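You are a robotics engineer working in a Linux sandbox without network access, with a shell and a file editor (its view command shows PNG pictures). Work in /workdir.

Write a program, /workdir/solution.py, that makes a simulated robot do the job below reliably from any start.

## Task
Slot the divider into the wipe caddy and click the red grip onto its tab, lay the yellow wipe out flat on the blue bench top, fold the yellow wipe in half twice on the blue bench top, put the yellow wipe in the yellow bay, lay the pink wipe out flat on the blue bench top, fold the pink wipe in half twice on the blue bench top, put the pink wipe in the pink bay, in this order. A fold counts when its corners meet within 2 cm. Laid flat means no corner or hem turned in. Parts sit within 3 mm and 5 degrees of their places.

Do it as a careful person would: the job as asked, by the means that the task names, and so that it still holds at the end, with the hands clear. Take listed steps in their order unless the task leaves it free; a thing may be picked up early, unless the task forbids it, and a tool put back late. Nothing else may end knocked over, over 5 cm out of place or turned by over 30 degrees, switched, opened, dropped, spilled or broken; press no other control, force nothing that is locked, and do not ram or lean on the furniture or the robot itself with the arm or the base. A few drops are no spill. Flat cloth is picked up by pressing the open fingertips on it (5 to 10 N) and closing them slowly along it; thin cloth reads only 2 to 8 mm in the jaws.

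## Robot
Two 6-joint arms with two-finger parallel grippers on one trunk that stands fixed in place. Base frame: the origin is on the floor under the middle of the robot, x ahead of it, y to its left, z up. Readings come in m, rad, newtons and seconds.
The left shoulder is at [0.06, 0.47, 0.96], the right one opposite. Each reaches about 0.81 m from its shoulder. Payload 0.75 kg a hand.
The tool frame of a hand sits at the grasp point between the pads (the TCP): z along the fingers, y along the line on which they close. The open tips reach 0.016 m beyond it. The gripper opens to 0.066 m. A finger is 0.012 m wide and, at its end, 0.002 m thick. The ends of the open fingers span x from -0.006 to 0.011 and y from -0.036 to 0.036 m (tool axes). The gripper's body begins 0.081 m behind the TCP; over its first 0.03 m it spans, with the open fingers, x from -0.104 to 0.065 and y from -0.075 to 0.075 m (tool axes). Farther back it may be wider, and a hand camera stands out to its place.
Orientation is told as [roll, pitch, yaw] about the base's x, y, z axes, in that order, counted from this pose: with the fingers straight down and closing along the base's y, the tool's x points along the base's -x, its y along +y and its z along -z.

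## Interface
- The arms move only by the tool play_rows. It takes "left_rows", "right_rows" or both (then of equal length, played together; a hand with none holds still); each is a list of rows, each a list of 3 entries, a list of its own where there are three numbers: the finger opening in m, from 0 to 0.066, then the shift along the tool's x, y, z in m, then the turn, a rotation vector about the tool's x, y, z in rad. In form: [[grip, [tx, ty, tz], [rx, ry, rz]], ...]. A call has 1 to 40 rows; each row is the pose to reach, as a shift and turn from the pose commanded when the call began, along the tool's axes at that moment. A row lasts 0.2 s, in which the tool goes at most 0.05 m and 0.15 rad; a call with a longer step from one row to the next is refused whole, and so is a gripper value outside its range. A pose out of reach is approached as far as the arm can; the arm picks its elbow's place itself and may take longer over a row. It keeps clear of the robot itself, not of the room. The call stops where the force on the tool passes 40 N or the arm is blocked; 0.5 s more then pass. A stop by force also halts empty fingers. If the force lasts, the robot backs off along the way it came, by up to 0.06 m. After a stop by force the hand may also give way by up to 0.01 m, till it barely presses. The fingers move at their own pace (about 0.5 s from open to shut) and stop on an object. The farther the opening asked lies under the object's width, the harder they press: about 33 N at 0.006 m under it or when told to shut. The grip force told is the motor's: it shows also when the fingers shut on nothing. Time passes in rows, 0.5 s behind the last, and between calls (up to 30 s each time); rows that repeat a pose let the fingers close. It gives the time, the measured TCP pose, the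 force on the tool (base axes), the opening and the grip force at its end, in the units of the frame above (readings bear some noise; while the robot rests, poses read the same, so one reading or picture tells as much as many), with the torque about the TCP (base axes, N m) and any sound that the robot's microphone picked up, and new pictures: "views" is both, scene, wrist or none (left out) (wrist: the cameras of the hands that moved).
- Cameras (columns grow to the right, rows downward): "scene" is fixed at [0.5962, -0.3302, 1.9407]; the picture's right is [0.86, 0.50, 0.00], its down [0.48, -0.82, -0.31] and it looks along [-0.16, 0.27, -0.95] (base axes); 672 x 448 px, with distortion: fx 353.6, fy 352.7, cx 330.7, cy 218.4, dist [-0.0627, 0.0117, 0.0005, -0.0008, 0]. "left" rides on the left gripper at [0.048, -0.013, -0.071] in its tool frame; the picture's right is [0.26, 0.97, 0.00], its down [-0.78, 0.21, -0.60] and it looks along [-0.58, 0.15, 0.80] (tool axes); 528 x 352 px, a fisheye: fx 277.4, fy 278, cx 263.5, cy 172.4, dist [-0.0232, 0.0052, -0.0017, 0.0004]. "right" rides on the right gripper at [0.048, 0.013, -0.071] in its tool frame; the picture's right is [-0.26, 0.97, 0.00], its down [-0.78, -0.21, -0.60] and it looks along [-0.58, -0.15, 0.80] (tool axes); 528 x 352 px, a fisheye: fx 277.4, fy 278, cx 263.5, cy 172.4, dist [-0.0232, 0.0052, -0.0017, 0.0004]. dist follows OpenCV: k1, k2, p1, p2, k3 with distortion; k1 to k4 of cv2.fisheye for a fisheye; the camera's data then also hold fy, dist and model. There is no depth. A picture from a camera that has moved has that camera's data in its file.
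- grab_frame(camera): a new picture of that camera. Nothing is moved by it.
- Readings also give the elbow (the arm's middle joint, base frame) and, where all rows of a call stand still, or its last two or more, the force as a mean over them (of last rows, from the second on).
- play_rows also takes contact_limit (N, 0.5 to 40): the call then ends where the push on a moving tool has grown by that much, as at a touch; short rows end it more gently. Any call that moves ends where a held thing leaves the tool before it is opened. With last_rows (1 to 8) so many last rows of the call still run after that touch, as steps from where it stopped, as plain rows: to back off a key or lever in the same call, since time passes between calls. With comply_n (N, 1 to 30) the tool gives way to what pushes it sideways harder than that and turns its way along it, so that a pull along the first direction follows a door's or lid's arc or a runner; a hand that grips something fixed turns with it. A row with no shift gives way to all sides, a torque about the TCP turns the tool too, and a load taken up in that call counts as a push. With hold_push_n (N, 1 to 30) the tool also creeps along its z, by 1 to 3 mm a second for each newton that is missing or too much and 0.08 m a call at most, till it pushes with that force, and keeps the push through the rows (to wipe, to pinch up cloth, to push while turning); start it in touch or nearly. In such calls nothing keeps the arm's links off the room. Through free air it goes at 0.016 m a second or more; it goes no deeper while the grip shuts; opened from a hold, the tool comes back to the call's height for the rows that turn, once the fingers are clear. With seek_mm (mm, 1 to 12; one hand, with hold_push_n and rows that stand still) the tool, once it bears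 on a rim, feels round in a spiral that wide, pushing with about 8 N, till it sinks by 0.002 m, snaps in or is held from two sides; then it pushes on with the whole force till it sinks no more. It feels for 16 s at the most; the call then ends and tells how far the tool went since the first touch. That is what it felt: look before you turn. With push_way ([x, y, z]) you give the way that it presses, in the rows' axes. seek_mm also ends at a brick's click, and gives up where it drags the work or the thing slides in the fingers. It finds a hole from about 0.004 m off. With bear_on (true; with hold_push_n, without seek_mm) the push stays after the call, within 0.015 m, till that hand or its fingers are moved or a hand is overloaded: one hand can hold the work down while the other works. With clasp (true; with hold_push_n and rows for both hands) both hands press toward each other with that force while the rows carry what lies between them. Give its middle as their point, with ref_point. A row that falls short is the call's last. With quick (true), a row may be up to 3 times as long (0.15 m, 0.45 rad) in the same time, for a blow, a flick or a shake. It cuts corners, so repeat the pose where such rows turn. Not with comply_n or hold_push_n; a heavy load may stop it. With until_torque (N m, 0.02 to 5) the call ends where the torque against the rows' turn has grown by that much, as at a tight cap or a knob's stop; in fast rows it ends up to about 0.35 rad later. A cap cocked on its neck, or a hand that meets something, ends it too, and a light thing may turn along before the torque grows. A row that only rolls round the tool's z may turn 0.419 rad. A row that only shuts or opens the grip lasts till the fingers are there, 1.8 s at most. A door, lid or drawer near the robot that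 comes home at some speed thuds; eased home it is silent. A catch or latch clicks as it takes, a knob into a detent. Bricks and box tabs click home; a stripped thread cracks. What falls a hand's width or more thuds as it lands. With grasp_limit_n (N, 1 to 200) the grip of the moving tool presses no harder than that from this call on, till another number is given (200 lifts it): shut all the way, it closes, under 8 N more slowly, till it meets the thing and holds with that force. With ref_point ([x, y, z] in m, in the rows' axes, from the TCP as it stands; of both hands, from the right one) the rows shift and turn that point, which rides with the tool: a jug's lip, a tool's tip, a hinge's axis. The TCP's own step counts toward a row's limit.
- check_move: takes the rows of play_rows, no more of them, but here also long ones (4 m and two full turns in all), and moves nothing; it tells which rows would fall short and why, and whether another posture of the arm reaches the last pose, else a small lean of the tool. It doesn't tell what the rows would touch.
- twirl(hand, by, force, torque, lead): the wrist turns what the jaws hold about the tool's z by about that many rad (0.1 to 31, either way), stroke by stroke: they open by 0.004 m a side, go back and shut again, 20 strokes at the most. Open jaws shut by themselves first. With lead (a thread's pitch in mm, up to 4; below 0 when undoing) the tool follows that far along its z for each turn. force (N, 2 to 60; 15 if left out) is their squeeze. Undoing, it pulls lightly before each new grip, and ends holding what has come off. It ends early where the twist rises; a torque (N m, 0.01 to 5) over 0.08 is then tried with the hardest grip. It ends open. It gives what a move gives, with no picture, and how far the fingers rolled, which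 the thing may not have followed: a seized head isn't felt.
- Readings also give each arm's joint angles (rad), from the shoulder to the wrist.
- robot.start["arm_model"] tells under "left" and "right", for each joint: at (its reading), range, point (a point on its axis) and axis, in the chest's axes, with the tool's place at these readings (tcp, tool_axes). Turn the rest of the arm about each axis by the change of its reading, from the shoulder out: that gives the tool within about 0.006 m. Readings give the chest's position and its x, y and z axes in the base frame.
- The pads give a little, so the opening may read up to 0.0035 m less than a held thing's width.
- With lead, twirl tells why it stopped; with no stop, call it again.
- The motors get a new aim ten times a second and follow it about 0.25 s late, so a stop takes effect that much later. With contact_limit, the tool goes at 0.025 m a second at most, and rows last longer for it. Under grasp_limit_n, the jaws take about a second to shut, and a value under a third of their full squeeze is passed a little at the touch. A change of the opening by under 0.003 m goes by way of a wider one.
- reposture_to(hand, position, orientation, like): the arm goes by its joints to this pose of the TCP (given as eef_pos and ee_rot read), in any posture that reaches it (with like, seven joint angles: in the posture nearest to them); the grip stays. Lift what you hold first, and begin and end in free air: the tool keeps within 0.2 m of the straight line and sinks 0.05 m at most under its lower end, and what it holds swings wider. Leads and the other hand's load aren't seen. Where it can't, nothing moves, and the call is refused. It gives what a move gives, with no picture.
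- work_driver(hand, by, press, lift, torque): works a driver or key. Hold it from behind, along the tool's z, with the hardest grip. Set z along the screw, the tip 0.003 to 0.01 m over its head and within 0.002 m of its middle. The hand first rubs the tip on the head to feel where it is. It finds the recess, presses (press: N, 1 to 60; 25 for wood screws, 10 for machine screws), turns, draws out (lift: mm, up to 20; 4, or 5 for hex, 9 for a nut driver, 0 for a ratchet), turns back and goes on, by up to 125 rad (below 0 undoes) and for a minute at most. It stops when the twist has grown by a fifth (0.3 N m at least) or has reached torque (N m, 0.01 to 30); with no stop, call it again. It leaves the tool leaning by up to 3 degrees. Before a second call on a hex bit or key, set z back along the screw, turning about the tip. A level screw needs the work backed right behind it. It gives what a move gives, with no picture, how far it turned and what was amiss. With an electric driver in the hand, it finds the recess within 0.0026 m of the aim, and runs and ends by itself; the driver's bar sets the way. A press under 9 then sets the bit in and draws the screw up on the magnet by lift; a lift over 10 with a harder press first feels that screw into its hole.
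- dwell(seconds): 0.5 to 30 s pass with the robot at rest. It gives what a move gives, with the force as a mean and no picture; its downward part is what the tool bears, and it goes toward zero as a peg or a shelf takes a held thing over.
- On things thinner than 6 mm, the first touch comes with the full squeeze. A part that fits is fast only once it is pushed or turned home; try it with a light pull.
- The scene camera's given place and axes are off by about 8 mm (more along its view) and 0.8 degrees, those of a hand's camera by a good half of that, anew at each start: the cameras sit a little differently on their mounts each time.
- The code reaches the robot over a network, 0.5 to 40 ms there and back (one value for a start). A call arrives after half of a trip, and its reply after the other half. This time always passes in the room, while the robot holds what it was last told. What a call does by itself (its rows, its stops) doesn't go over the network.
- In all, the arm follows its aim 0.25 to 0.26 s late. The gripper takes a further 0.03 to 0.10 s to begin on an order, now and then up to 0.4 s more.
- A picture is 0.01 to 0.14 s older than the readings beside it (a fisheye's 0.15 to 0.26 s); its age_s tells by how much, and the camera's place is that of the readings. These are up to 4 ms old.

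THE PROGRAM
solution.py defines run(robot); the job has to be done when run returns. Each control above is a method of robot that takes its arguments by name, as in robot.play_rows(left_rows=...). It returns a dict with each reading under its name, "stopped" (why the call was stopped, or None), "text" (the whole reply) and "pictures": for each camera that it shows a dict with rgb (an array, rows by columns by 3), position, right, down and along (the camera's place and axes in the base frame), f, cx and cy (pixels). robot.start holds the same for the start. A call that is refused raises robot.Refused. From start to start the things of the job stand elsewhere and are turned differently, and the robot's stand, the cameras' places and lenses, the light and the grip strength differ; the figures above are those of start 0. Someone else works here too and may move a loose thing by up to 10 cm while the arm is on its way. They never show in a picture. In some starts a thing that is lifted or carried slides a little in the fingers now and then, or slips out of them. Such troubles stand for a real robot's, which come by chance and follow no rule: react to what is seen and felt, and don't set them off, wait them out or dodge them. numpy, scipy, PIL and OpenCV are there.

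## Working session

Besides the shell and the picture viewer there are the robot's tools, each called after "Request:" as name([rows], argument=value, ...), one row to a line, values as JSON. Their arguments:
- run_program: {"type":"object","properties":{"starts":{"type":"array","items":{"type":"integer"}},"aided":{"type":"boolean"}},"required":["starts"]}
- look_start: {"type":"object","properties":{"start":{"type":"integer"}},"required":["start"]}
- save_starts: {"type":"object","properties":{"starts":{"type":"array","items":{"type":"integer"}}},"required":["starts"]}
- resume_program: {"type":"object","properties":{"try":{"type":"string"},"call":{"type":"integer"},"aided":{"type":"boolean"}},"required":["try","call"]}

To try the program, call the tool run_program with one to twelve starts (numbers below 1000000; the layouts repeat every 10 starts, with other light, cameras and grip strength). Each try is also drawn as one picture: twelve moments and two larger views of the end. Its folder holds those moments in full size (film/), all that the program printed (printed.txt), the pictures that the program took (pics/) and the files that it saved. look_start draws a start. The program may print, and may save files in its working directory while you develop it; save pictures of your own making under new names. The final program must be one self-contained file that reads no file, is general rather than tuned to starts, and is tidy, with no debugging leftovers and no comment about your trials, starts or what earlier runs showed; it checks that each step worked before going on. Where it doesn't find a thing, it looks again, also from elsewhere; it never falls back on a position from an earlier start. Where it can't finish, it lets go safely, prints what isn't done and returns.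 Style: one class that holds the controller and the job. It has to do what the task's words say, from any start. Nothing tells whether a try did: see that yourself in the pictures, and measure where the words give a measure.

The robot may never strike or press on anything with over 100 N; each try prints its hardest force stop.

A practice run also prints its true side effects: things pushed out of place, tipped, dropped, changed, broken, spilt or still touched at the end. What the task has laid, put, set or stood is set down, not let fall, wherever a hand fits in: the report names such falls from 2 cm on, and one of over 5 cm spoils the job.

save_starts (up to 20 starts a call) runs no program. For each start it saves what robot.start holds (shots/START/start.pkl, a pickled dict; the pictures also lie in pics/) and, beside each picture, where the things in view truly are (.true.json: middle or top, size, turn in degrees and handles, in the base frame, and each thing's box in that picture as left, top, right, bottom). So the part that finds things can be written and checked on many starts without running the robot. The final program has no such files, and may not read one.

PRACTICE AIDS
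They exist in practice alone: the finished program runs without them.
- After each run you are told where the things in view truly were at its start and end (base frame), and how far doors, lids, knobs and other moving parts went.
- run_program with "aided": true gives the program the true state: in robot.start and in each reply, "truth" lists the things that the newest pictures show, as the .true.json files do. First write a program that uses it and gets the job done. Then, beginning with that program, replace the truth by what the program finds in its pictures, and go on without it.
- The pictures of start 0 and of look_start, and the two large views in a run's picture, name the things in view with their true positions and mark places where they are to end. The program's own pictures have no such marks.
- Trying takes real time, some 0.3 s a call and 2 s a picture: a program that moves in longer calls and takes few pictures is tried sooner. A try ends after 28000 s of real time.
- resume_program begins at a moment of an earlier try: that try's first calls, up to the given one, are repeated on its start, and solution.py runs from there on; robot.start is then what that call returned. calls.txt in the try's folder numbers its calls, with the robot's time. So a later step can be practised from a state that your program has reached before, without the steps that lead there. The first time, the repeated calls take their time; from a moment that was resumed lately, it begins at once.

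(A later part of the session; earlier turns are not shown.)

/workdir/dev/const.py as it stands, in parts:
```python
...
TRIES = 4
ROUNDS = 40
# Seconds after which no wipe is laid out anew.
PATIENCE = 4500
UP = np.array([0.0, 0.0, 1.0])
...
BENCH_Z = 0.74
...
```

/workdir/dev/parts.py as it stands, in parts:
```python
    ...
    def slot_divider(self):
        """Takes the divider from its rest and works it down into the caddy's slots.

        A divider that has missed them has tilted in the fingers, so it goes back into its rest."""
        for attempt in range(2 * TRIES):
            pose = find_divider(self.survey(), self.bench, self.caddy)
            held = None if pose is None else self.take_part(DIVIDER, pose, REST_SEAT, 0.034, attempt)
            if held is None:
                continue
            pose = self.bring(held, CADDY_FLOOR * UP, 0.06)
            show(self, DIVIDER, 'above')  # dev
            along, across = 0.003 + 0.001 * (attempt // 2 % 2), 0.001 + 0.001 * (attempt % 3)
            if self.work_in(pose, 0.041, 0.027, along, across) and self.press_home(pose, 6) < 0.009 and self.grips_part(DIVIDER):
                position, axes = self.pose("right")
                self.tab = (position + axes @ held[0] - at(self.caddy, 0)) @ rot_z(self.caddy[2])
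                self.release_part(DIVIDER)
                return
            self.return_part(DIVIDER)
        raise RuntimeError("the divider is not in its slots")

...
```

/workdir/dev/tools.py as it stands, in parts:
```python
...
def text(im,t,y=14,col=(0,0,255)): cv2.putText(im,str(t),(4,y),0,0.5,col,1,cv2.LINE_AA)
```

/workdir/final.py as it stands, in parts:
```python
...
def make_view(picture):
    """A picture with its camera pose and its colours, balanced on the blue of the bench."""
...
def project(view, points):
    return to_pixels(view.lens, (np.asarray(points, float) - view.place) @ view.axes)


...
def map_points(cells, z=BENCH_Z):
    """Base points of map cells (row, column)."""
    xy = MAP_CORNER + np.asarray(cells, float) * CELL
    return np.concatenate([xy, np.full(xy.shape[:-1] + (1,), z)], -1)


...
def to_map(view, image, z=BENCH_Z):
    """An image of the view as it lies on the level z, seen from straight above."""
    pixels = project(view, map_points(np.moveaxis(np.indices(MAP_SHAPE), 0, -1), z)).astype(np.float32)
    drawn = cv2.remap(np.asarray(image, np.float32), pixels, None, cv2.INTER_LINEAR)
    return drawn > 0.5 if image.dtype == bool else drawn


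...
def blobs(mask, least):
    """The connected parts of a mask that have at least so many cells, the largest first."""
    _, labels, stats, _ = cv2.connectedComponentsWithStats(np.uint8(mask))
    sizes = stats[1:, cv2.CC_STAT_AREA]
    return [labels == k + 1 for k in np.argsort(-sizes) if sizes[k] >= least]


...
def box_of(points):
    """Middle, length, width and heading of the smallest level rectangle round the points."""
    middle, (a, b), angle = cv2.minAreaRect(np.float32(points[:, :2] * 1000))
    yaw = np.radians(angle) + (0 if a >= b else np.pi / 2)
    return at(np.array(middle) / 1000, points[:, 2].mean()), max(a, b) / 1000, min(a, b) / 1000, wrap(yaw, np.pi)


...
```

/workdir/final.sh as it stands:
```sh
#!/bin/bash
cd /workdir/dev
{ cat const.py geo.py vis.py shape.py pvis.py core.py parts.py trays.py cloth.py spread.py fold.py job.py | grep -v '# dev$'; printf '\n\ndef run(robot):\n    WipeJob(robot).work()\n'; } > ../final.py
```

```bash
cd /workdir; sed -i 's/self.press_home(pose, 6) < 0.009/self.press_home(pose, 6) < 0.013/' dev/parts.py; sed -i 's/^PATIENCE = 4500/PATIENCE = 5400/; s/^ROUNDS = 40/ROUNDS = 60/' dev/const.py; grep -n "ROUNDS" dev/{core,parts,trays,cloth,spread,fold,job}.py; ./final.sh; cp final.py solution.py
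grep -n "def wipe_shape" -A22 dev/cloth.py dev/spread.py | cut -d- -f3-; grep -n "def measures" -A14 dev/shape.py; grep -n "def overview" -A16 dev/core.py
cat > /tmp/strips.py <<'E'
import sys, json, glob, os; sys.path.insert(0,'/workdir')
import numpy as np, cv2
from PIL import Image, ImageDraw
from final import *
def load(f):
    j=json.load(open(f[:-4]+'.json')); j['rgb']=np.array(Image.open(f).convert('RGB'))
    return make_view(j)
items=[(33,(211,249,392,421,507,537,661,690,726)),(36,(180,211,401,431,469,723,752)),(38,(187,218,267,519,549,597))]
tiles=[]
for s,ns in items:
    fs={int(os.path.basename(f).split('_')[0]):f for f in glob.glob('/workdir/runs/114_start%d/pics/*_scene.png'%s)}
    for n in ns:
        k=min(fs,key=lambda m:abs(m-n)); v=load(fs[k])
        m=blobs(to_map(v,v.yellow,BENCH_Z+0.003),1000)[0]
        c,l,w,yaw=box_of(map_points(np.argwhere(m)))
        g=np.mgrid[-0.17:0.17:300j,-0.17:0.17:300j]
        P=np.stack([c[0]-g[0],c[1]-g[1],np.full_like(g[0],BENCH_Z+0.003)],-1)
        px=project(v,P.reshape(-1,3)).reshape(300,300,2).astype(np.float32)
        im=Image.fromarray(cv2.remap(v.lens['rgb'],px[...,0],px[...,1],cv2.INTER_CUBIC))
        ImageDraw.Draw(im).text((3,3),'%d/%d  %.0f x %.0f'%(s,k,l*1000,w*1000),fill=(255,255,255)); tiles.append(im)
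W=Image.new('RGB',(1800,1200))
for i,t in enumerate(tiles): W.paste(t,(300*(i%6),300*(i//6)))
W.save('/tmp/strips.png')
E
python3 /tmp/strips.py
```

```text
dev/job.py:13:        for _ in range(ROUNDS):
dev/cloth.py:11:    def wipe_shape(self):
        """The four-sided figure that the wipe makes on the bench, seen with both arms away; or None."""
        self.park()
        mask = self.wipe_mask(self.look("scene"))
        quad = None if mask is None else quad_of(mask)
        report(self, quad)  # dev
        return quad

    def holds(self, *hands):
        return all(self.grip[hand] == 0 and self.opening(hand) > 0.001 for hand in hands)

    def is_barred(self, points):
        """Whether the fingers have met something near these points before."""
        return sum((np.linalg.norm((points - spot)[..., :2], axis=-1) < 0.03 for spot in self.obstacles), 0 * points[..., 0]) > 0

    def sight_corner(self, view, corner, ahead, aside):
        """Where a view shows the corner that is expected at a point.

        The wipe ends there toward the two directions ahead and aside."""
        corner = at(corner, BENCH_Z + WIPE_THICKNESS)
        cloth, side = getattr(view, self.colour), np.cross(ahead, aside)[2]
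        beyond = border_from(view, cloth, corner, ahead, side * np.arange(-0.054, -0.014, 0.003))
        if beyond is None:
66:def measures(quad, depth, width, over=0.025, under=0.025, bend=0.02):
67-    """Whether a four-sided figure is the rectangle of this depth and width, with nothing standing out of it."""
68-    excess = np.inf if quad is None else quad.sides - [depth, width] * 2
69-    return np.all((-under < excess) & (excess < over)) and quad.bends.max() < bend
70-
71-
72-def corner_toward(quad, toward):
73-    """That corner of a figure which points most nearly toward a heading, and its own heading."""
74-    return max(zip(quad.corners, quad.outs), key=lambda corner: np.cos(corner[1] - toward))
75-
76-
77-def border_from(view, cloth, start, along, offsets, reach=0.04):
78-    """How far from a point the cloth gives way to the bench along a direction, or None.
79-
80-    It is looked for on lines that lie beside the point by the offsets, counted to the left."""
310:    def overview(self, known=None):
311-        """A scene picture with both arms out of the way, and the caddy's pose in it.
312-
313-        Once wipes cover its labels, the caddy is looked for round its known pose."""
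314-        for attempt in range(TRIES):
315-            self.park(aside=0.05 * attempt)
316-            view = self.look("scene")
317-            caddy = find_caddy(view)
318-            if known is not None:
319-                fitted = self.fit_caddy(view, follow_caddy(view, known, self.bench) if caddy is None else caddy)
320-                caddy = caddy if fitted is None else fitted
321-            if caddy is not None:
322-                return view, caddy
323-        raise RuntimeError("the caddy was not found")
324-
325-    def survey(self):
326-        """Takes an overview and notes the caddy's place if it has been moved."""
```

View /tmp/strips.png

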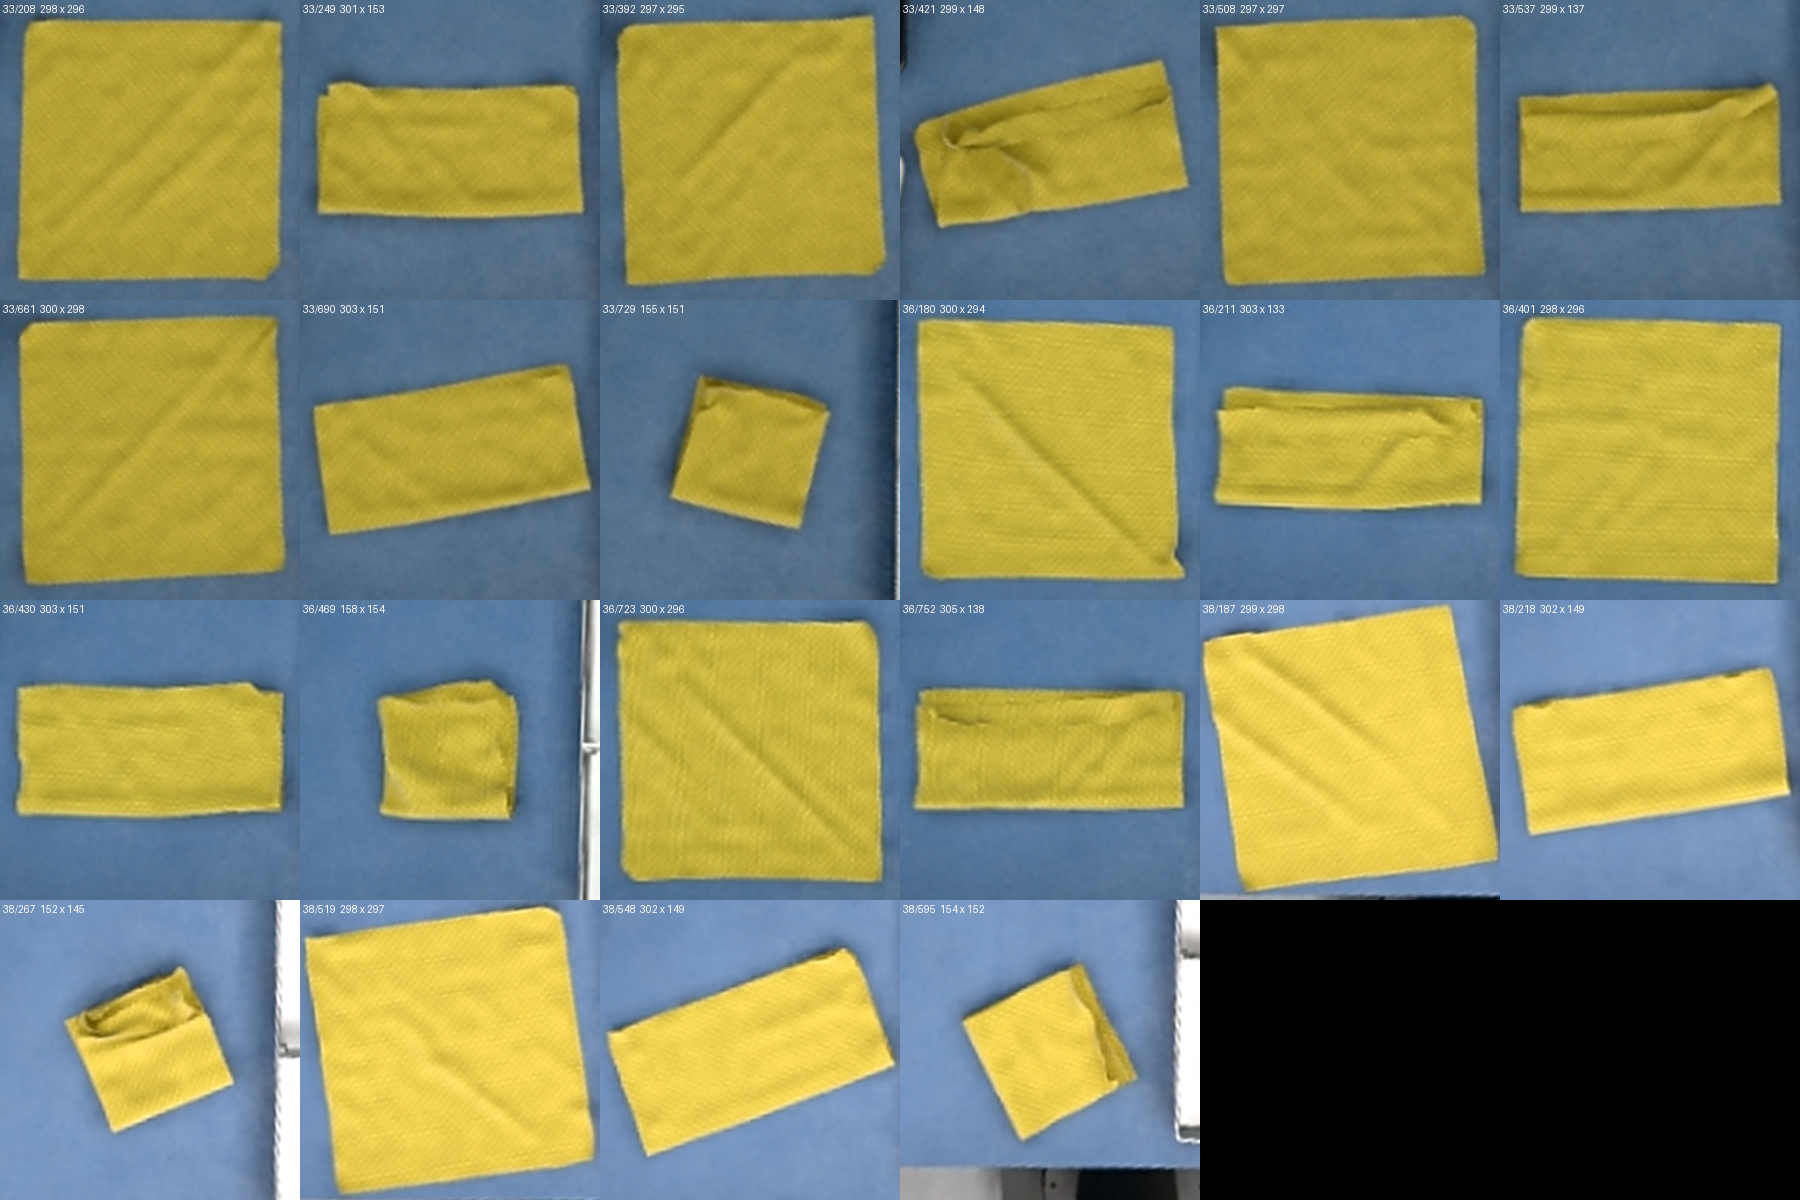

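```bash
cd /workdir; python3 - <<'E'
import glob,os
from PIL import Image, ImageDraw
rows=[(33,508,537),(36,180,211),(36,723,752),(33,661,690)]
tiles=[]
for s,a,b in rows:
    for hand in ('left','right'):
        fs=sorted((int(os.path.basename(f).split('_')[0]),f) for f in glob.glob('/workdir/runs/114_start%d/pics/*_%s.png'%(s,hand)))
        fs=[x for x in fs if a<x[0]<b]
        print(s,hand,[x[0] for x in fs])
        tiles.append([(s,)+x for x in fs[-5:]])
W=Image.new('RGB',(5*380,8*235))
for j,r in enumerate(tiles):
    for i,(s,n,f) in enumerate(r):
        im=Image.open(f).convert('RGB').crop((50,0,478,265)).resize((380,235)); ImageDraw.Draw(im).text((3,3),'%d/%s'%(s,os.path.basename(f)),fill=(255,0,0)); W.paste(im,(380*i,235*j))
W.save('/tmp/f.png')
E
grep -n "def nip" -A48 dev/cloth.py | cut -d- -f2- | grep -v '# dev$'; grep -n "def open_toward" -A14 dev/cloth.py;  grep -n "def pinch_pose" -A22 dev/cloth.py
```

```text
33 left [512, 519, 522, 525, 528]
33 right [513, 520, 523, 526, 529]
36 left [184, 192, 195, 198, 201]
36 right [185, 193, 196, 199, 202]
36 left [727, 734, 737, 740, 743]
36 right [728, 735, 738, 741, 744]
33 left [665, 672, 675, 678, 681]
33 right [666, 673, 676, 679, 682]
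82:    def nip(self, hands, plan, styles=HEM, least=None):
        """Pinches a border with each hand; one that holds less than its least looks again and tries the next style.

        plan gives the poses of some hands for a style, and the headings of the fingers that move.
        This gives the headings, and how far inside the border each hand has taken hold."""
        outs, insets, empty = {}, {}, hands
        for style in styles:
            poses, headings = plan(empty, style)
            self.pinch(poses, style[0] + style[1], headings)
            outs.update(headings)
            insets.update(dict.fromkeys(empty, style[0]))
            empty = [hand for hand in empty if not self.holds(hand) or least and self.opening(hand) < least[hand]]
            if not empty:
                return outs, insets
            self.set_grip(dict.fromkeys(empty, 0.03), rows=2)
            self.glide({hand: [(poses[hand][0] + 0.04 * UP, poses[hand][1])] for hand in empty},
                       grips=dict.fromkeys(empty, OPEN), speed=0.06, hold=3)
        raise RuntimeError("the wipe is not in the fingers")

    def squeeze_pose(self, corner, out, depth):
        """The right hand's pose with a fingertip on the bench on either side of a corner that points toward out; or None."""
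        pose = self.stance("right", at(corner, BENCH_Z) - depth * way(out), out + np.pi, True)
        return pose and (pose[0] - FINGER_MIDDLE * pose[1][:, 0], pose[1])

    def squeeze(self, corner, out, depth, width):
        """Takes all layers of a corner from their sides, with the right hand that hovers over it."""
        seen = self.sight_corner(self.look("right"), corner, way(out - np.pi / 4), way(out + np.pi / 4))
        self.pinch({"right": self.squeeze_pose(seen, out, depth)}, width, push=SQUEEZE_PUSH)
        self.check_hold("right")

    def touch_pose(self, hand, corner, out, inset, z=0.001):
        """The pose with the lowest edge of the shut fingers inside a corner, so high over the bench; or None."""
        point = at(corner, BENCH_Z + z) - inset * way(out)
        pose = self.stance(hand, point, self.bearing(hand, point) * np.interp(point[0], [0.35, 0.45], [0.2, 1.0]))
        return pose and (pose[0] - np.interp(-pose[1][2, 0], [0, 0.15], [FINGER_MIDDLE, 0.0075]) * pose[1][:, 0], pose[1])

    def check_hold(self, *hands):
        if not self.holds(*hands):
            raise RuntimeError("the wipe is not in the fingers")

    def leaning(self, hand, tip, axes):
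        """The pose with the fingertips at a point, leaning from these axes no more than the arm's reach needs."""
        for lean in np.arange(0, 1.0, 0.02):
            leant = turn(lean * way(self.bearing(hand, tip) - np.pi / 2)) @ axes
            if self.reaches(hand, tip - TIP * leant[:, 2], leant, 0.01):
                return tip - TIP * leant[:, 2], leant
        raise RuntimeError("the %s hand cannot reach" % hand)

138:    def open_toward(self, outs, width):
139-        """Opens the fingers so that only the one moves which stands toward each hand's heading."""
140-        steps = np.linspace(0, 1, 4)[1:]
141-        self.play({hand: [self.joints(hand, *self.leaning(hand, self.tip(hand) + t * width / 2 * way(out), self.target(hand)[1]))
142-                          for t in steps] for hand, out in outs.items()}, grips=dict.fromkeys(outs, 0.003 + width * steps), hold=1)
143-
144-    def let_go(self, outs):
145-        """Opens the fingers away from what they hold and lifts them so that it tips over toward these headings."""
146-        self.open_toward(outs, 0.02)
147-        self.glide({hand: [self.leaning(hand, self.tip(hand) + ahead * way(out) + up * UP, self.target(hand)[1])
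148-                           for ahead, up in ((0.004, 0.008), (0.018, 0.012), (0.018, 0.09))] for hand, out in outs.items()}, speed=0.06)
149-
150-    def rise(self, *hands, by=0.0):
151-        """Lifts the hands off the wipe. Fingers that have caught some of it open first."""
152-        for hand in filter(self.holds, hands):
40:    def pinch_pose(self, hand, point, out, yaw, style, lean=0.0):
41-        """The pose with one fingertip on the wipe, inset from a point of its border, and one on the bench; or None."""
42-        inset, gap, step = style
43-        middle = at(point, BENCH_Z + step / 2 - 0.0006) + (gap - inset) / 2 * way(out)
44-        pose = self.stance(hand, middle, yaw, True, lean, turn(step / (inset + gap) * way(out + np.pi / 2)))
45-        return pose and (pose[0] - pose[1] @ PAD_MIDDLE * [1, 1, 0], pose[1])
46-
47-    def hover(self, poses, height=0.045, grip=OPEN, steady=True):
48-        """Brings the hands over their poses; if steady, they are ready to look."""
49-        if any(pose is None for pose in poses.values()):
50-            raise RuntimeError("the wipe is out of reach")
51-        self.swing({hand: (position + height * UP, axes) for hand, (position, axes) in poses.items()},
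52-                   grips=dict.fromkeys(poses, grip), floor=GRIP_TOP + 0.04)
53-        for hand in poses if steady else ():
54-            self.anchor(hand)
55-
56-    def pinch(self, poses, width, outs=None, push=PINCH_PUSH):
57-        """Presses the open fingertips on the wipe, closes them slowly and lifts a little.
58-
59-        With outs, only the finger that stands toward that heading moves."""
60-        if any(pose is None for pose in poses.values()):
61-            raise RuntimeError("the wipe is out of reach")
62-        self.glide({hand: [(position + 0.03 * UP, axes), (position, axes)] for hand, (position, axes) in poses.items()},
```

View /tmp/f.png

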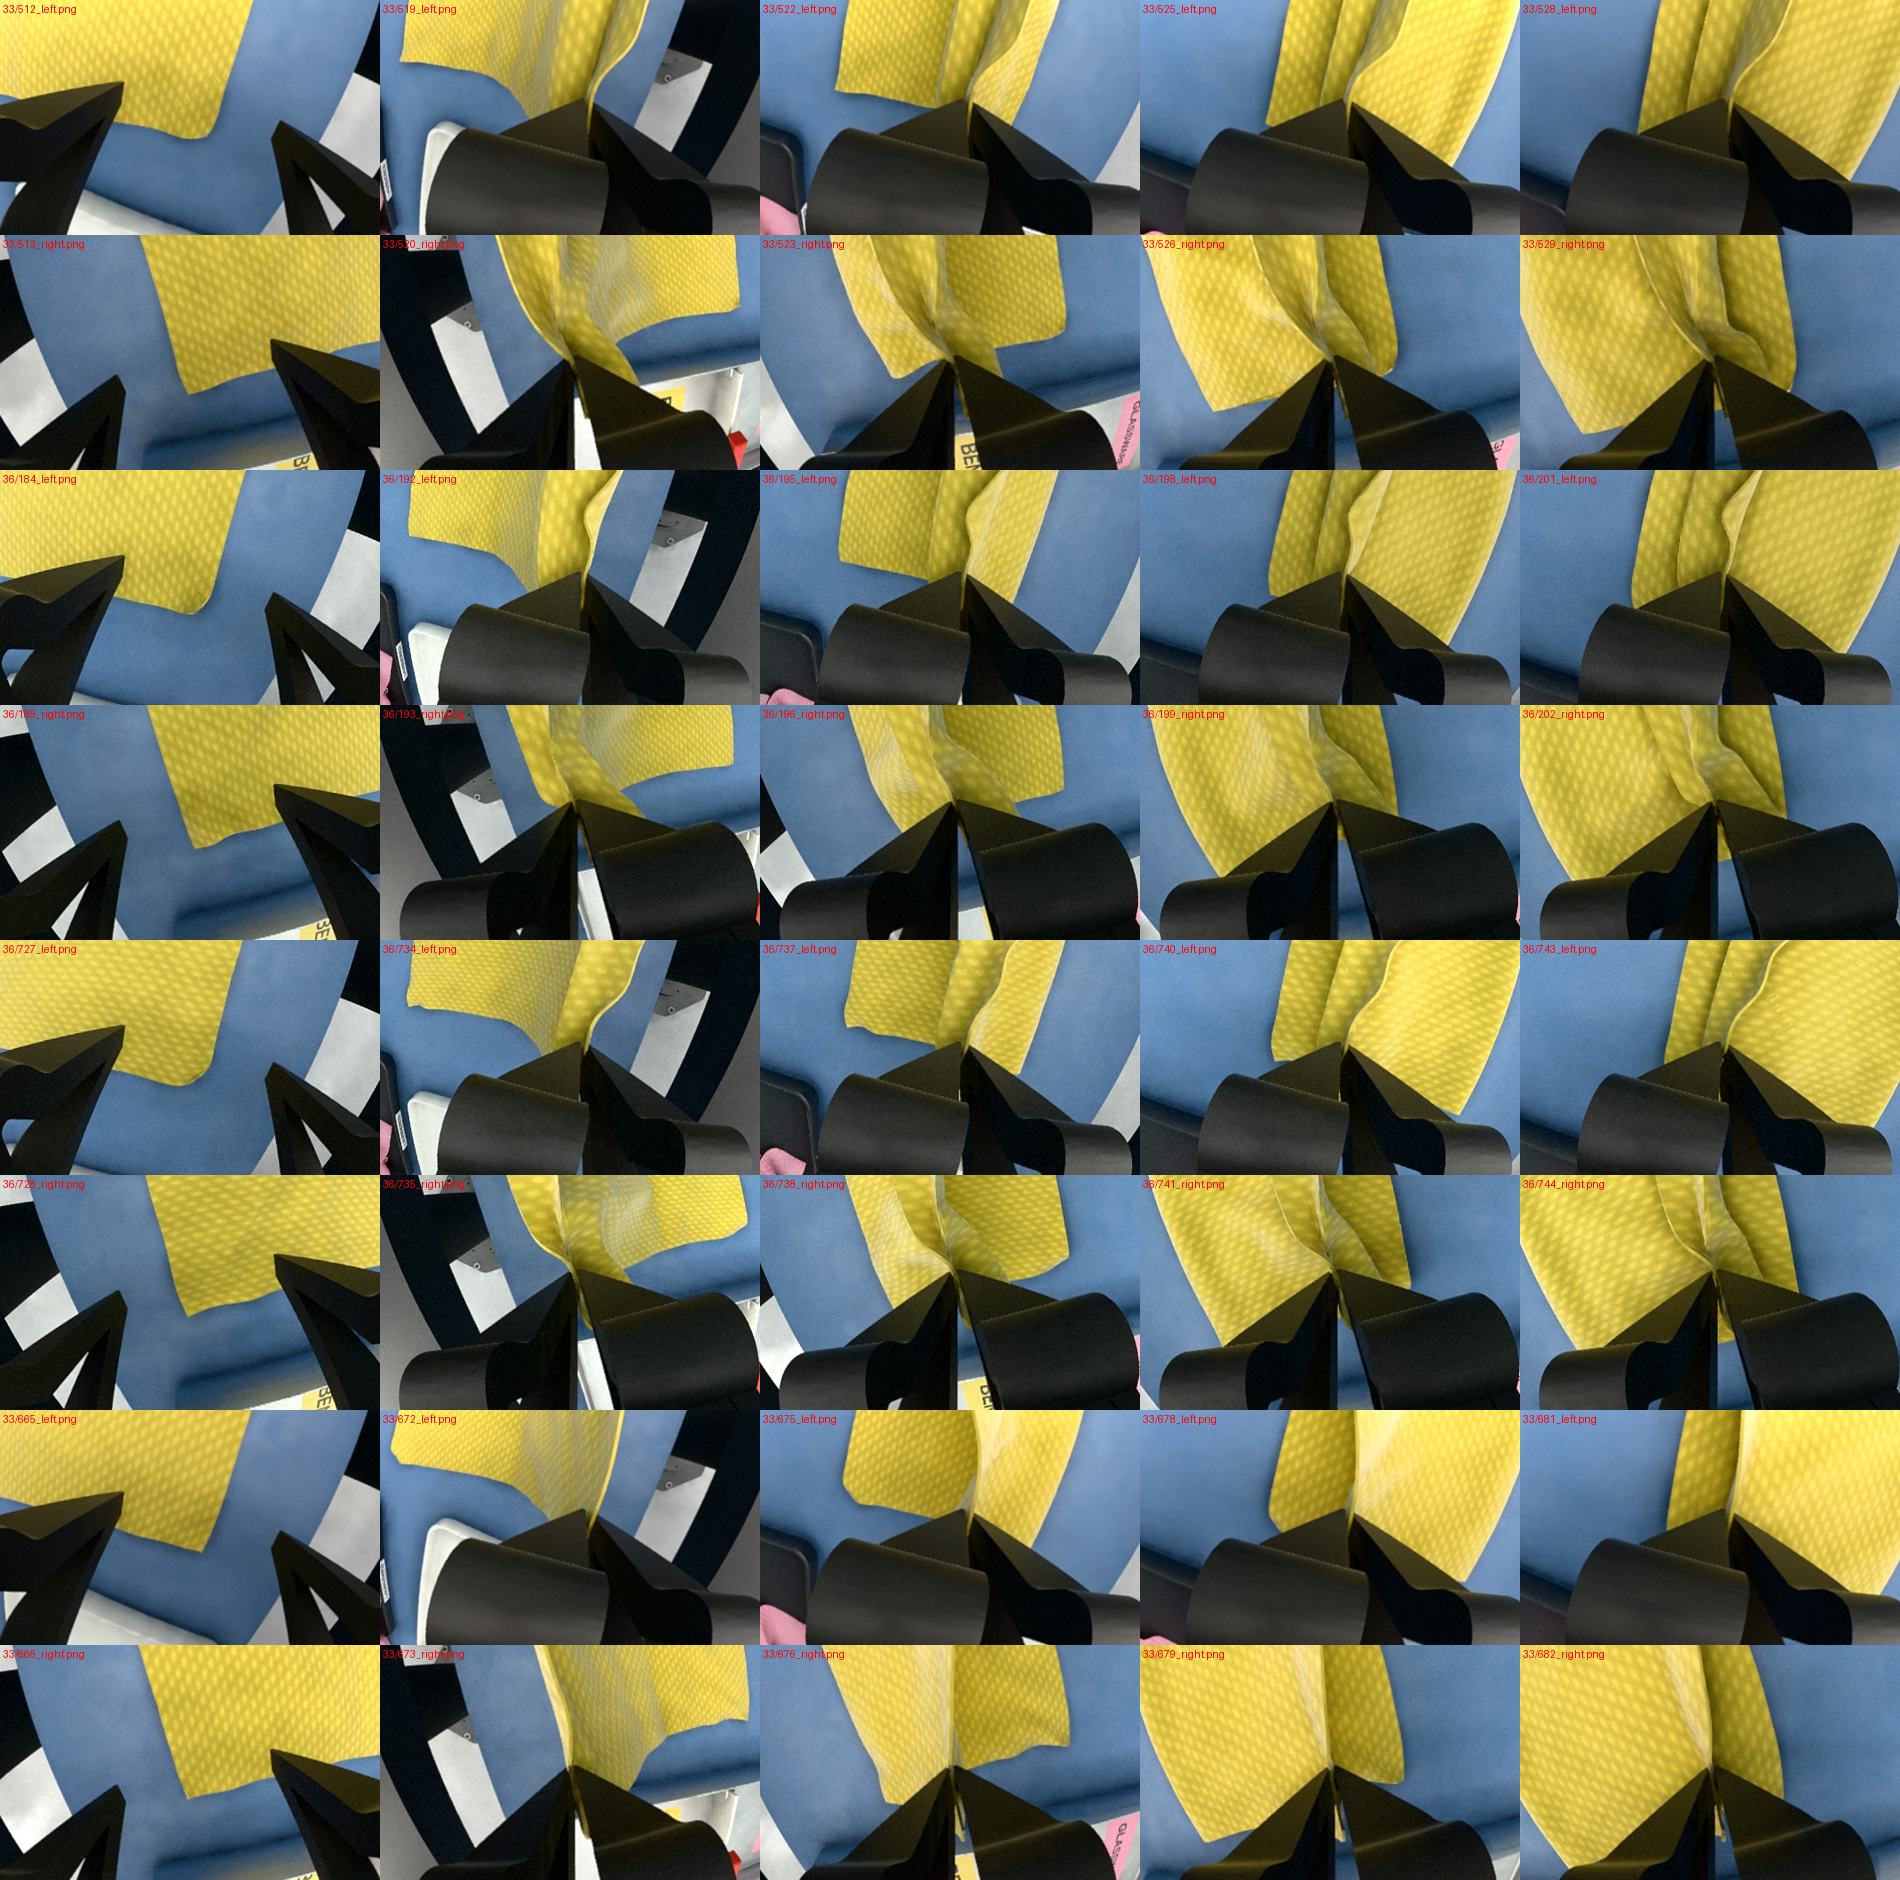

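```bash
cd /workdir; for r in runs/11[23]_start*; do echo "== $r"; awk '/STEP/{on=($0~/fold_over/)} on' $r/log.txt | grep -E "STEP|pinched|CHECK|quad|sides|down|corner" | cut -c1-230 | head -14; done; sed -n 56,81p dev/cloth.py; for a in "33 497 500" "33 643 646" "36 174 178"; do set -- $a; echo; sed -n "$(( $2 - 12 )),$(( $3 + 3 ))p" runs/114_start$1/calls.txt | tr '\n' ';'; done
```

```text
== runs/112_start10
[181 363s 1217r] STEP yellow fold_over
[185 371s 1233r] corner 5 8 truth (1, [1, -3, 2])
[186 371s 1235r] corner 5 1 truth (0, [10, 4, 15])
[187 373s 1239r] down {'left': ([-0.4, -0.8, 0.2], np.float64(0.12)), 'right': ([-0.7, -1.6, 1.7], np.float64(0.12))}
[190 377s 1275r] pinched [0.0019, 0.0015]
[193 379s 1299r] corner -14 26 truth (2, [-1, 0, 7])
[193 379s 1299r] corner 0 -31 truth (3, [4, 1, 3])
[196 382s 1326r] corner 6 4 truth (2, [6, -1, 9])
[196 382s 1326r] corner -12 -3 truth (3, [3, 1, 3])
[199 384s 1343r] corner 14 None truth (2, [7, 3, 8])
[199 384s 1343r] corner 0 None truth (3, [2, 4, 3])
[202 386s 1357r] corner 8 None truth (2, [9, 4, 6])
[202 386s 1357r] corner 0 None truth (3, [1, 5, 1])
[210 401s 1405r] STATE yellow [[481, -69, 1], [534, 213, 7], [521, 226, 3], [474, -66, 2]] open 0.51 top 18 sides [8, 287, 19, 296] xy 298 3d 298
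== runs/112_start14
[237 433s 1194r] STEP yellow fold_over
[241 441s 1207r] corner 4 4 truth (0, [7, -7, 15])
[242 441s 1208r] corner 3 1 truth (3, [7, 7, 10])
[243 443s 1213r] down {'left': ([1.5, 0.8, 0.2], np.float64(0.12)), 'right': ([0.2, -1.1, 0.0], np.float64(0.12))}
[246 447s 1241r] pinched [0.0018, 0.0018]
[249 449s 1262r] corner -11 -7 truth (1, [-7, -14, 1])
[249 449s 1262r] corner -8 3 truth (2, [1, 3, 1])
[252 452s 1285r] corner -1 0 truth (1, [-9, -14, 1])
[252 452s 1285r] corner 4 2 truth (2, [4, 4, 1])
[255 454s 1305r] corner 1 None truth (1, [-10, -15, 1])
[255 454s 1305r] corner 4 None truth (2, [4, 3, 1])
[258 455s 1320r] corner 1 7 truth (1, [-9, -22, 1])
[258 455s 1320r] corner 2 None truth (2, [5, 3, 1])
[266 469s 1366r] STATE yellow [[483, 160, 1], [463, 144, 1], [498, -133, 1], [499, -124, 1]] open 0.51 top 14 sides [284, 26, 279, 9] xy 293 3d 293
== runs/112_start18
[191 351s 1028r] STEP yellow fold_over
[195 360s 1044r] corner 5 6 truth (1, [15, -15, 15])
[196 360s 1046r] corner 3 2 truth (2, [7, 3, 11])
[197 361s 1050r] down {'left': ([1.5, -0.0, 0.6], np.float64(0.12)), 'right': ([-0.6, -1.9, 0.8], np.float64(0.12))}
[200 366s 1073r] pinched [0.0017, 0.0017]
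[203 368s 1086r] corner -5 15 truth (0, [5, -4, 6])
[203 368s 1086r] corner -2 -20 truth (3, [4, 3, 3])
[206 371s 1104r] corner 9 3 truth (0, [6, -4, 6])
[206 371s 1104r] corner -5 -3 truth (3, [3, 2, 3])
[209 373s 1116r] corner 6 None truth (0, [6, -4, 6])
[209 373s 1116r] corner 0 None truth (3, [2, 2, 4])
[212 374s 1126r] corner 6 None truth (0, [7, -6, 6])
[212 374s 1126r] corner -1 None truth (3, [1, 1, 2])
[220 389s 1164r] STATE yellow [[512, 306, 5], [499, 293, 3], [512, 14, 1], [506, 15, 1]] open 0.5 top 16 sides [291, 18, 279, 6] xy 292 3d 292
== runs/112_start19
[246 450s 1446r] STEP yellow fold_over
[250 458s 1460r] corner 5 8 truth (0, [5, -11, 14])
[251 458s 1462r] corner 4 2 truth (3, [5, 5, 11])
[252 460s 1466r] down {'left': ([-0.9, -0.4, 0.0], np.float64(0.12)), 'right': ([0.5, -2.9, 1.2], np.float64(0.12))}
[255 464s 1492r] pinched [0.0016, 0.0016]
[258 466s 1507r] corner 0 -12 truth (1, [-1, -4, 1])
[258 466s 1507r] corner -4 2 truth (2, [-4, -6, 10])
[261 469s 1525r] corner -3 0 truth (1, [1, -4, 1])
[261 469s 1525r] corner 2 2 truth (2, [-2, -5, 10])
[264 471s 1540r] corner 0 None truth (1, [0, -4, 1])
[264 471s 1540r] corner 5 None truth (2, [-1, -6, 10])
[267 473s 1553r] corner -1 None truth (1, [0, -5, 1])
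[267 473s 1553r] corner 5 None truth (2, [0, -6, 10])
[275 487s 1603r] STATE yellow [[479, 196, 2], [481, 194, 1], [510, -97, 7], [510, -85, 4]] open 0.51 top 10 sides [283, 3, 293, 12] xy 295 3d 295
== runs/113_start21
== runs/113_start22
[280 547s 1897r] STEP yellow fold_over
[284 556s 1910r] corner 2 3 truth (2, [-4, -6, 4])
[285 556s 1911r] corner 2 2 truth (1, [6, 8, 11])
[286 557s 1916r] down {'left': ([0.7, 0.7, 0.3], np.float64(0.12)), 'right': ([-1.1, -1.7, 1.2], np.float64(0.12))}
[289 561s 1929r] pinched [0.0017, 0.0026]
[292 563s 1940r] corner 6 -17 truth (3, [-5, -6, 1])
[292 563s 1940r] corner -8 11 truth (0, [-5, -1, 1])
[295 566s 1956r] corner -6 0 truth (3, [-1, -5, 1])
[295 566s 1956r] corner 1 3 truth (0, [-3, 2, 2])
[298 568s 1970r] corner 0 None truth (3, [-1, -5, 1])
[298 568s 1970r] corner 6 None truth (0, [-2, 0, 2])
[301 569s 1976r] corner 1 None truth (3, [-2, -7, 1])
[301 569s 1976r] corner 4 None truth (0, [0, 1, 1])
[309 584s 2019r] STATE yellow [[524, -60, 2], [520, -48, 8], [472, 225, 3], [478, 222, 1]] open 0.5 top 18 sides [286, 14, 277, 7] xy 290 3d 290
== runs/113_start25
[148 281s 983r] STEP yellow fold_over
[152 290s 993r] corner 3 8 truth (3, [1, -2, 2])
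[153 290s 994r] corner 4 2 truth (0, [3, 2, 4])
[154 292s 998r] down {'left': ([0.4, 0.8, 0.3], np.float64(0.12)), 'right': ([0.2, -0.7, 1.0], np.float64(0.12))}
[157 296s 1014r] pinched [0.0023, 0.001]
[160 299s 1028r] corner 10 -4 truth (0, [-2, 4, 4])
[161 301s 1034r] down {'right': ([-1.2, -1.7, 1.3], np.float64(0.1))}
[164 305s 1052r] pinched [0.0021]
[167 307s 1065r] corner -15 11 truth (2, [0, -2, 4])
[167 307s 1065r] corner -15 -11 truth (1, [-3, 3, 10])
[170 310s 1079r] corner 4 1 truth (2, [2, -2, 3])
[170 310s 1079r] corner -2 -1 truth (1, [-2, 3, 10])
[173 312s 1089r] corner 1 None truth (2, [2, -2, 3])
[173 312s 1089r] corner 0 None truth (1, [-2, 4, 10])
== runs/113_start27
[162 297s 953r] STEP yellow fold_over
[166 305s 969r] corner 6 6 truth (1, [14, -12, 11])
[167 305s 971r] corner 4 2 truth (2, [5, 2, 1])
[168 307s 975r] down {'left': ([-1.4, 0.1, 1.1], np.float64(0.12)), 'right': ([-0.8, -1.1, 2.0], np.float64(0.12))}
[171 311s 992r] pinched [0.0021, 0.0018]
[174 314s 1008r] corner -8 14 truth (0, [1, -1, 1])
[174 314s 1008r] corner 0 -21 truth (3, [2, 1, 3])
[177 316s 1021r] corner 5 3 truth (0, [4, -2, 1])
[177 316s 1021r] corner -5 -1 truth (3, [2, 2, 3])
[180 318s 1030r] corner 1 None truth (0, [4, -2, 1])
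[180 318s 1030r] corner 1 None truth (3, [1, 2, 3])
[183 320s 1039r] corner 6 None truth (0, [4, -2, 1])
[183 320s 1039r] corner 1 None truth (3, [0, 2, 3])
[191 334s 1071r] STATE yellow [[496, 219, 1], [507, 201, 1], [498, -70, 3], [482, -71, 1]] open 0.49 top 15 sides [290, 21, 271, 16] xy 290 3d 290
    def pinch(self, poses, width, outs=None, push=PINCH_PUSH):
        """Presses the open fingertips on the wipe, closes them slowly and lifts a little.

        With outs, only the finger that stands toward that heading moves."""
        if any(pose is None for pose in poses.values()):
            raise RuntimeError("the wipe is out of reach")
        self.glide({hand: [(position + 0.03 * UP, axes), (position, axes)] for hand, (position, axes) in poses.items()},
                   grips=dict.fromkeys(poses, width), pushes=dict.fromkeys(poses, 2.0), speed=0.06, hold=1)
        high = {hand: self.pose(hand)[0][2] - poses[hand][0][2] for hand in poses}
        log('down', {h: ((1000 * (self.pose(h)[0] - poses[h][0])).round(1).tolist(), np.arccos(-poses[h][1][2, 2]).round(2)) for h in poses})  # dev
        if max(high.values()) > 0.016:
            self.obstacles.append(poses[max(high, key=high.get)][0])
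            raise RuntimeError("the fingers have met something")
        pushes = {hand: push - high[hand] / np.sum(self.levers(hand, self.goal[hand]) ** 2 / STIFFNESS) for hand in poses}
        self.play({hand: [self.goal[hand]] for hand in poses}, pushes=pushes, hold=1)
        steps = np.linspace(0, 1, round(width / 0.006) + 1)[1:]
        slides = {hand: width / 2 * way(outs[hand]) if outs else 0.0 for hand in poses}
        while len(steps):
            stopped = self.play({hand: [self.joints(hand, position - t * slides[hand], axes) for t in steps]
                                 for hand, (position, axes) in poses.items()},
                                grips=dict.fromkeys(poses, width * (1 - steps)), pushes=pushes, hold=1)
            steps = steps[1:][width * (1 - steps[1:]) < max(map(self.opening, poses))] if stopped else []
        self.glide({hand: [(position - 1.2 * slides[hand] + 0.015 * UP, axes)] for hand, (position, axes) in poses.items()},
                   speed=0.06, hold=1)
        log('pinched', [self.opening(h) for h in poses])  # dev


485 1031.1 s grab_frame;486 1031.1 s grab_frame;487 1032.5 s play_rows;488 1034.2 s play_rows;489 1035.5 s play_rows;490 1037.8 s play_rows;491 1039.0 s play_rows;492 1040.4 s play_rows;493 1045.2 s play_rows;494 1045.2 s grab_frame;495 1045.3 s grab_frame;496 1050.8 s play_rows;497 1051.5 s reposture_to;498 1053.8 s play_rows;499 1054.8 s play_rows;500 1058.5 s play_rows;501 1059.5 s play_rows;502 1060.6 s play_rows;503 1064.2 s play_rows;
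631 1328.7 s grab_frame;632 1330.6 s play_rows;633 1330.6 s grab_frame;634 1330.7 s grab_frame;635 1332.2 s play_rows;636 1332.2 s grab_frame;637 1332.3 s grab_frame;638 1333.6 s play_rows;639 1335.4 s play_rows;640 1336.7 s play_rows;641 1339.0 s play_rows;642 1340.2 s play_rows;643 1341.5 s play_rows;644 1346.3 s play_rows;645 1346.3 s grab_frame;646 1354.9 s play_rows;647 1356.4 s play_rows;648 1357.1 s reposture_to;649 1357.9 s reposture_to;
162 321.5 s play_rows;163 321.5 s grab_frame;164 321.6 s grab_frame;165 324.1 s play_rows;166 324.1 s grab_frame;167 324.2 s grab_frame;168 326.1 s play_rows;169 326.1 s grab_frame;170 326.2 s grab_frame;171 327.5 s play_rows;172 327.5 s grab_frame;173 327.6 s grab_frame;174 328.9 s play_rows;175 330.7 s play_rows;176 332.0 s play_rows;177 334.3 s play_rows;178 335.5 s play_rows;179 336.8 s play_rows;180 341.8 s play_rows;181 341.8 s grab_frame;
```

```bash
cd /workdir; for f in const cloth fold core; do diff bak/dev_112/$f.py dev/$f.py | grep -v "# dev" | cut -c1-200; done; python3 - <<'E'
import glob,os
from PIL import Image, ImageDraw
rows=[(33,519),(33,520),(36,192),(36,193),(36,734),(36,735),(33,672),(33,673)]
W=Image.new('RGB',(4*480,2*560))
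for i,(s,n) in enumerate(rows):
    f=[x for x in glob.glob('/workdir/runs/114_start%d/pics/%d_*.png'%(s,n))][0]
    im=Image.open(f).convert('RGB').crop((170,0,370,233)).resize((480,560),Image.BICUBIC); ImageDraw.Draw(im).text((3,3),'%d/%s'%(s,os.path.basename(f)),fill=(255,0,0)); W.paste(im,(480*(i//2),560*(i%2)))
W.save('/tmp/f.png')
E
```

```text
21,22c21,23
< ROUNDS = 40
< PATIENCE = 4500
---
> ROUNDS = 60
> # Seconds after which no wipe is laid out anew.
> PATIENCE = 5400
60a62
> DIVIDER_LEANS = (-0.12, -0.08, -0.04, 0.04, 0.08, 0.12)
72a75
> SQUEEZE_DEPTH = 0.023
78c81,82
< # takes hold and how it leans, by how much less than planned it bites, and the layers that result.
---
> # takes hold and how it leans, by how much less than planned it bites, how far inside the outline a far
> # corner may be taken to lie, and the layers that result.
80,82c84,86
<                              leans={"left": 0.1, "right": 0.1}, spare=0.009, layers=2)
< SECOND_FOLD = SimpleNamespace(styles=DOUBLE_HEM, least={"left": 0.001, "right": 0.0026}, asides={"left": 0.028, "right": 0.02},
<                               leans={"left": 0.48, "right": 0.32}, spare=0.0, layers=4)
---
>                              leans={"left": 0.1, "right": 0.1}, spare=0.008, tuck=0.011, layers=2)
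> SECOND_FOLD = SimpleNamespace(styles=DOUBLE_HEM, least={"left": 0.001, "right": 0.0025}, asides={"left": 0.025, "right": 0.025},
>                               leans={"left": 0.48, "right": 0.32}, spare=0.0, tuck=0.0, layers=4)
86,87c90,92
< # Over a hem that has been laid down: how far short of the edge and beside the corner, and how high over the layers.
< SWEEP = ((0.085, 0.025, 0.05), (0.085, 0.025, 0.011), (0.04, 0.018, 0.005), (0.014, 0.013, 0.003))
---
> # Over a hem that has been laid down: how far short of the edge, what share of the way from the pinch
> # out to the corner, and how high over the layers.
> SWEEP = ((0.085, 0.0, 0.05), (0.085, 0.0, 0.011), (0.04, 0.5, 0.005), (0.014, 1.0, 0.003))
89c94
< INTO_BAY = ((0.215, 0.28), (0.215, 0.21), (0.10, 0.10), (0.03, 0.04), (0.0, 0.016))
---
> INTO_BAY = ((0.205, 0.27), (0.205, 0.2), (0.095, 0.095), (0.03, 0.04), (0.0, 0.016))
32c32
<         beyond = border_from(view, cloth, corner, ahead, side * np.arange(-0.045, -0.014, 0.003))
---
>         beyond = border_from(view, cloth, corner, ahead, side * np.arange(-0.054, -0.014, 0.003))
150a151,154
>         """Lifts the hands off the wipe. Fingers that have caught some of it open first."""
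>         for hand in filter(self.holds, hands):
>             self.set_grip({hand: 0.016}, rows=2, hold=1)
28c28
<         def spot(hand, short, z, aside=None):
---
>         def spot(hand, short, z, outward=0.0):
30c30
<             aside = kind.asides[hand] - 0.0015 if aside is None else aside
---
>             aside = (1 - outward) * (kind.asides[hand] - 0.0015) + outward * 0.013 + (tucks[hand] - tucks[OTHER[hand]]) / 2
48c48,50
<         bites = {hand: inset - kind.spare for hand, inset in self.take_hem(quad, kind).items()}
---
>         # The tip of a far corner that looks blunt lies inside the outline; the flap is aimed at that tip.
>         tucks = dict(zip(("right", "left"), np.clip(2 * (quad.gaps[1:3] - 0.006), 0, kind.tuck)))
>         bites = {hand: inset - kind.spare + tucks[hand] for hand, inset in self.take_hem(quad, kind).items()}
60c62
<             length = self.lower_length(view, spot(hand, 0.0, 0.0, 0.05), ahead)
---
>             length = self.lower_length(view, spot(hand, 0.0, 0.0) - 0.025 * SIDE[hand] * across, ahead)
68c70
<                          + [spot(hand, short, level + z, aside) for short, aside, z in SWEEP]] for hand in HANDS}
---
>                          + [spot(hand, short, level + z, outward) for short, outward, z in SWEEP]] for hand in HANDS}
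93c95
<         return any(measures(strip, *size, 0.011 + slack, bend=0.009 + slack) for size in ((WIPE / 2, WIPE), (WIPE, WIPE / 2)))
---
>         return any(measures(strip, *size, 0.012 + slack, 0.011 + slack, 0.006 + slack) for size in ((WIPE / 2, WIPE), (WIPE, WIPE / 2)))
118c120
<         return measures(pack, WIPE / 2, WIPE / 2, 0.012 + slack, bend=0.009 + slack)
---
>         return measures(pack, WIPE / 2, WIPE / 2, 0.012 + slack, 0.007 + slack, 0.006 + slack)
146c148
<             route = [middle + (0.085 - short) * way(out) + z * UP for short, z in INTO_BAY]
---
>             route = [middle + (0.1 - SQUEEZE_DEPTH - short) * way(out) + z * UP for short, z in INTO_BAY]
160,161c162,163
<         self.hover({"right": self.squeeze_pose(corner, out, 0.016)}, 0.035)
<         self.squeeze(corner, out, 0.016, OPEN)
---
>         self.hover({"right": self.squeeze_pose(corner, out, SQUEEZE_DEPTH)}, 0.035)
>         self.squeeze(corner, out, SQUEEZE_DEPTH, OPEN)
```

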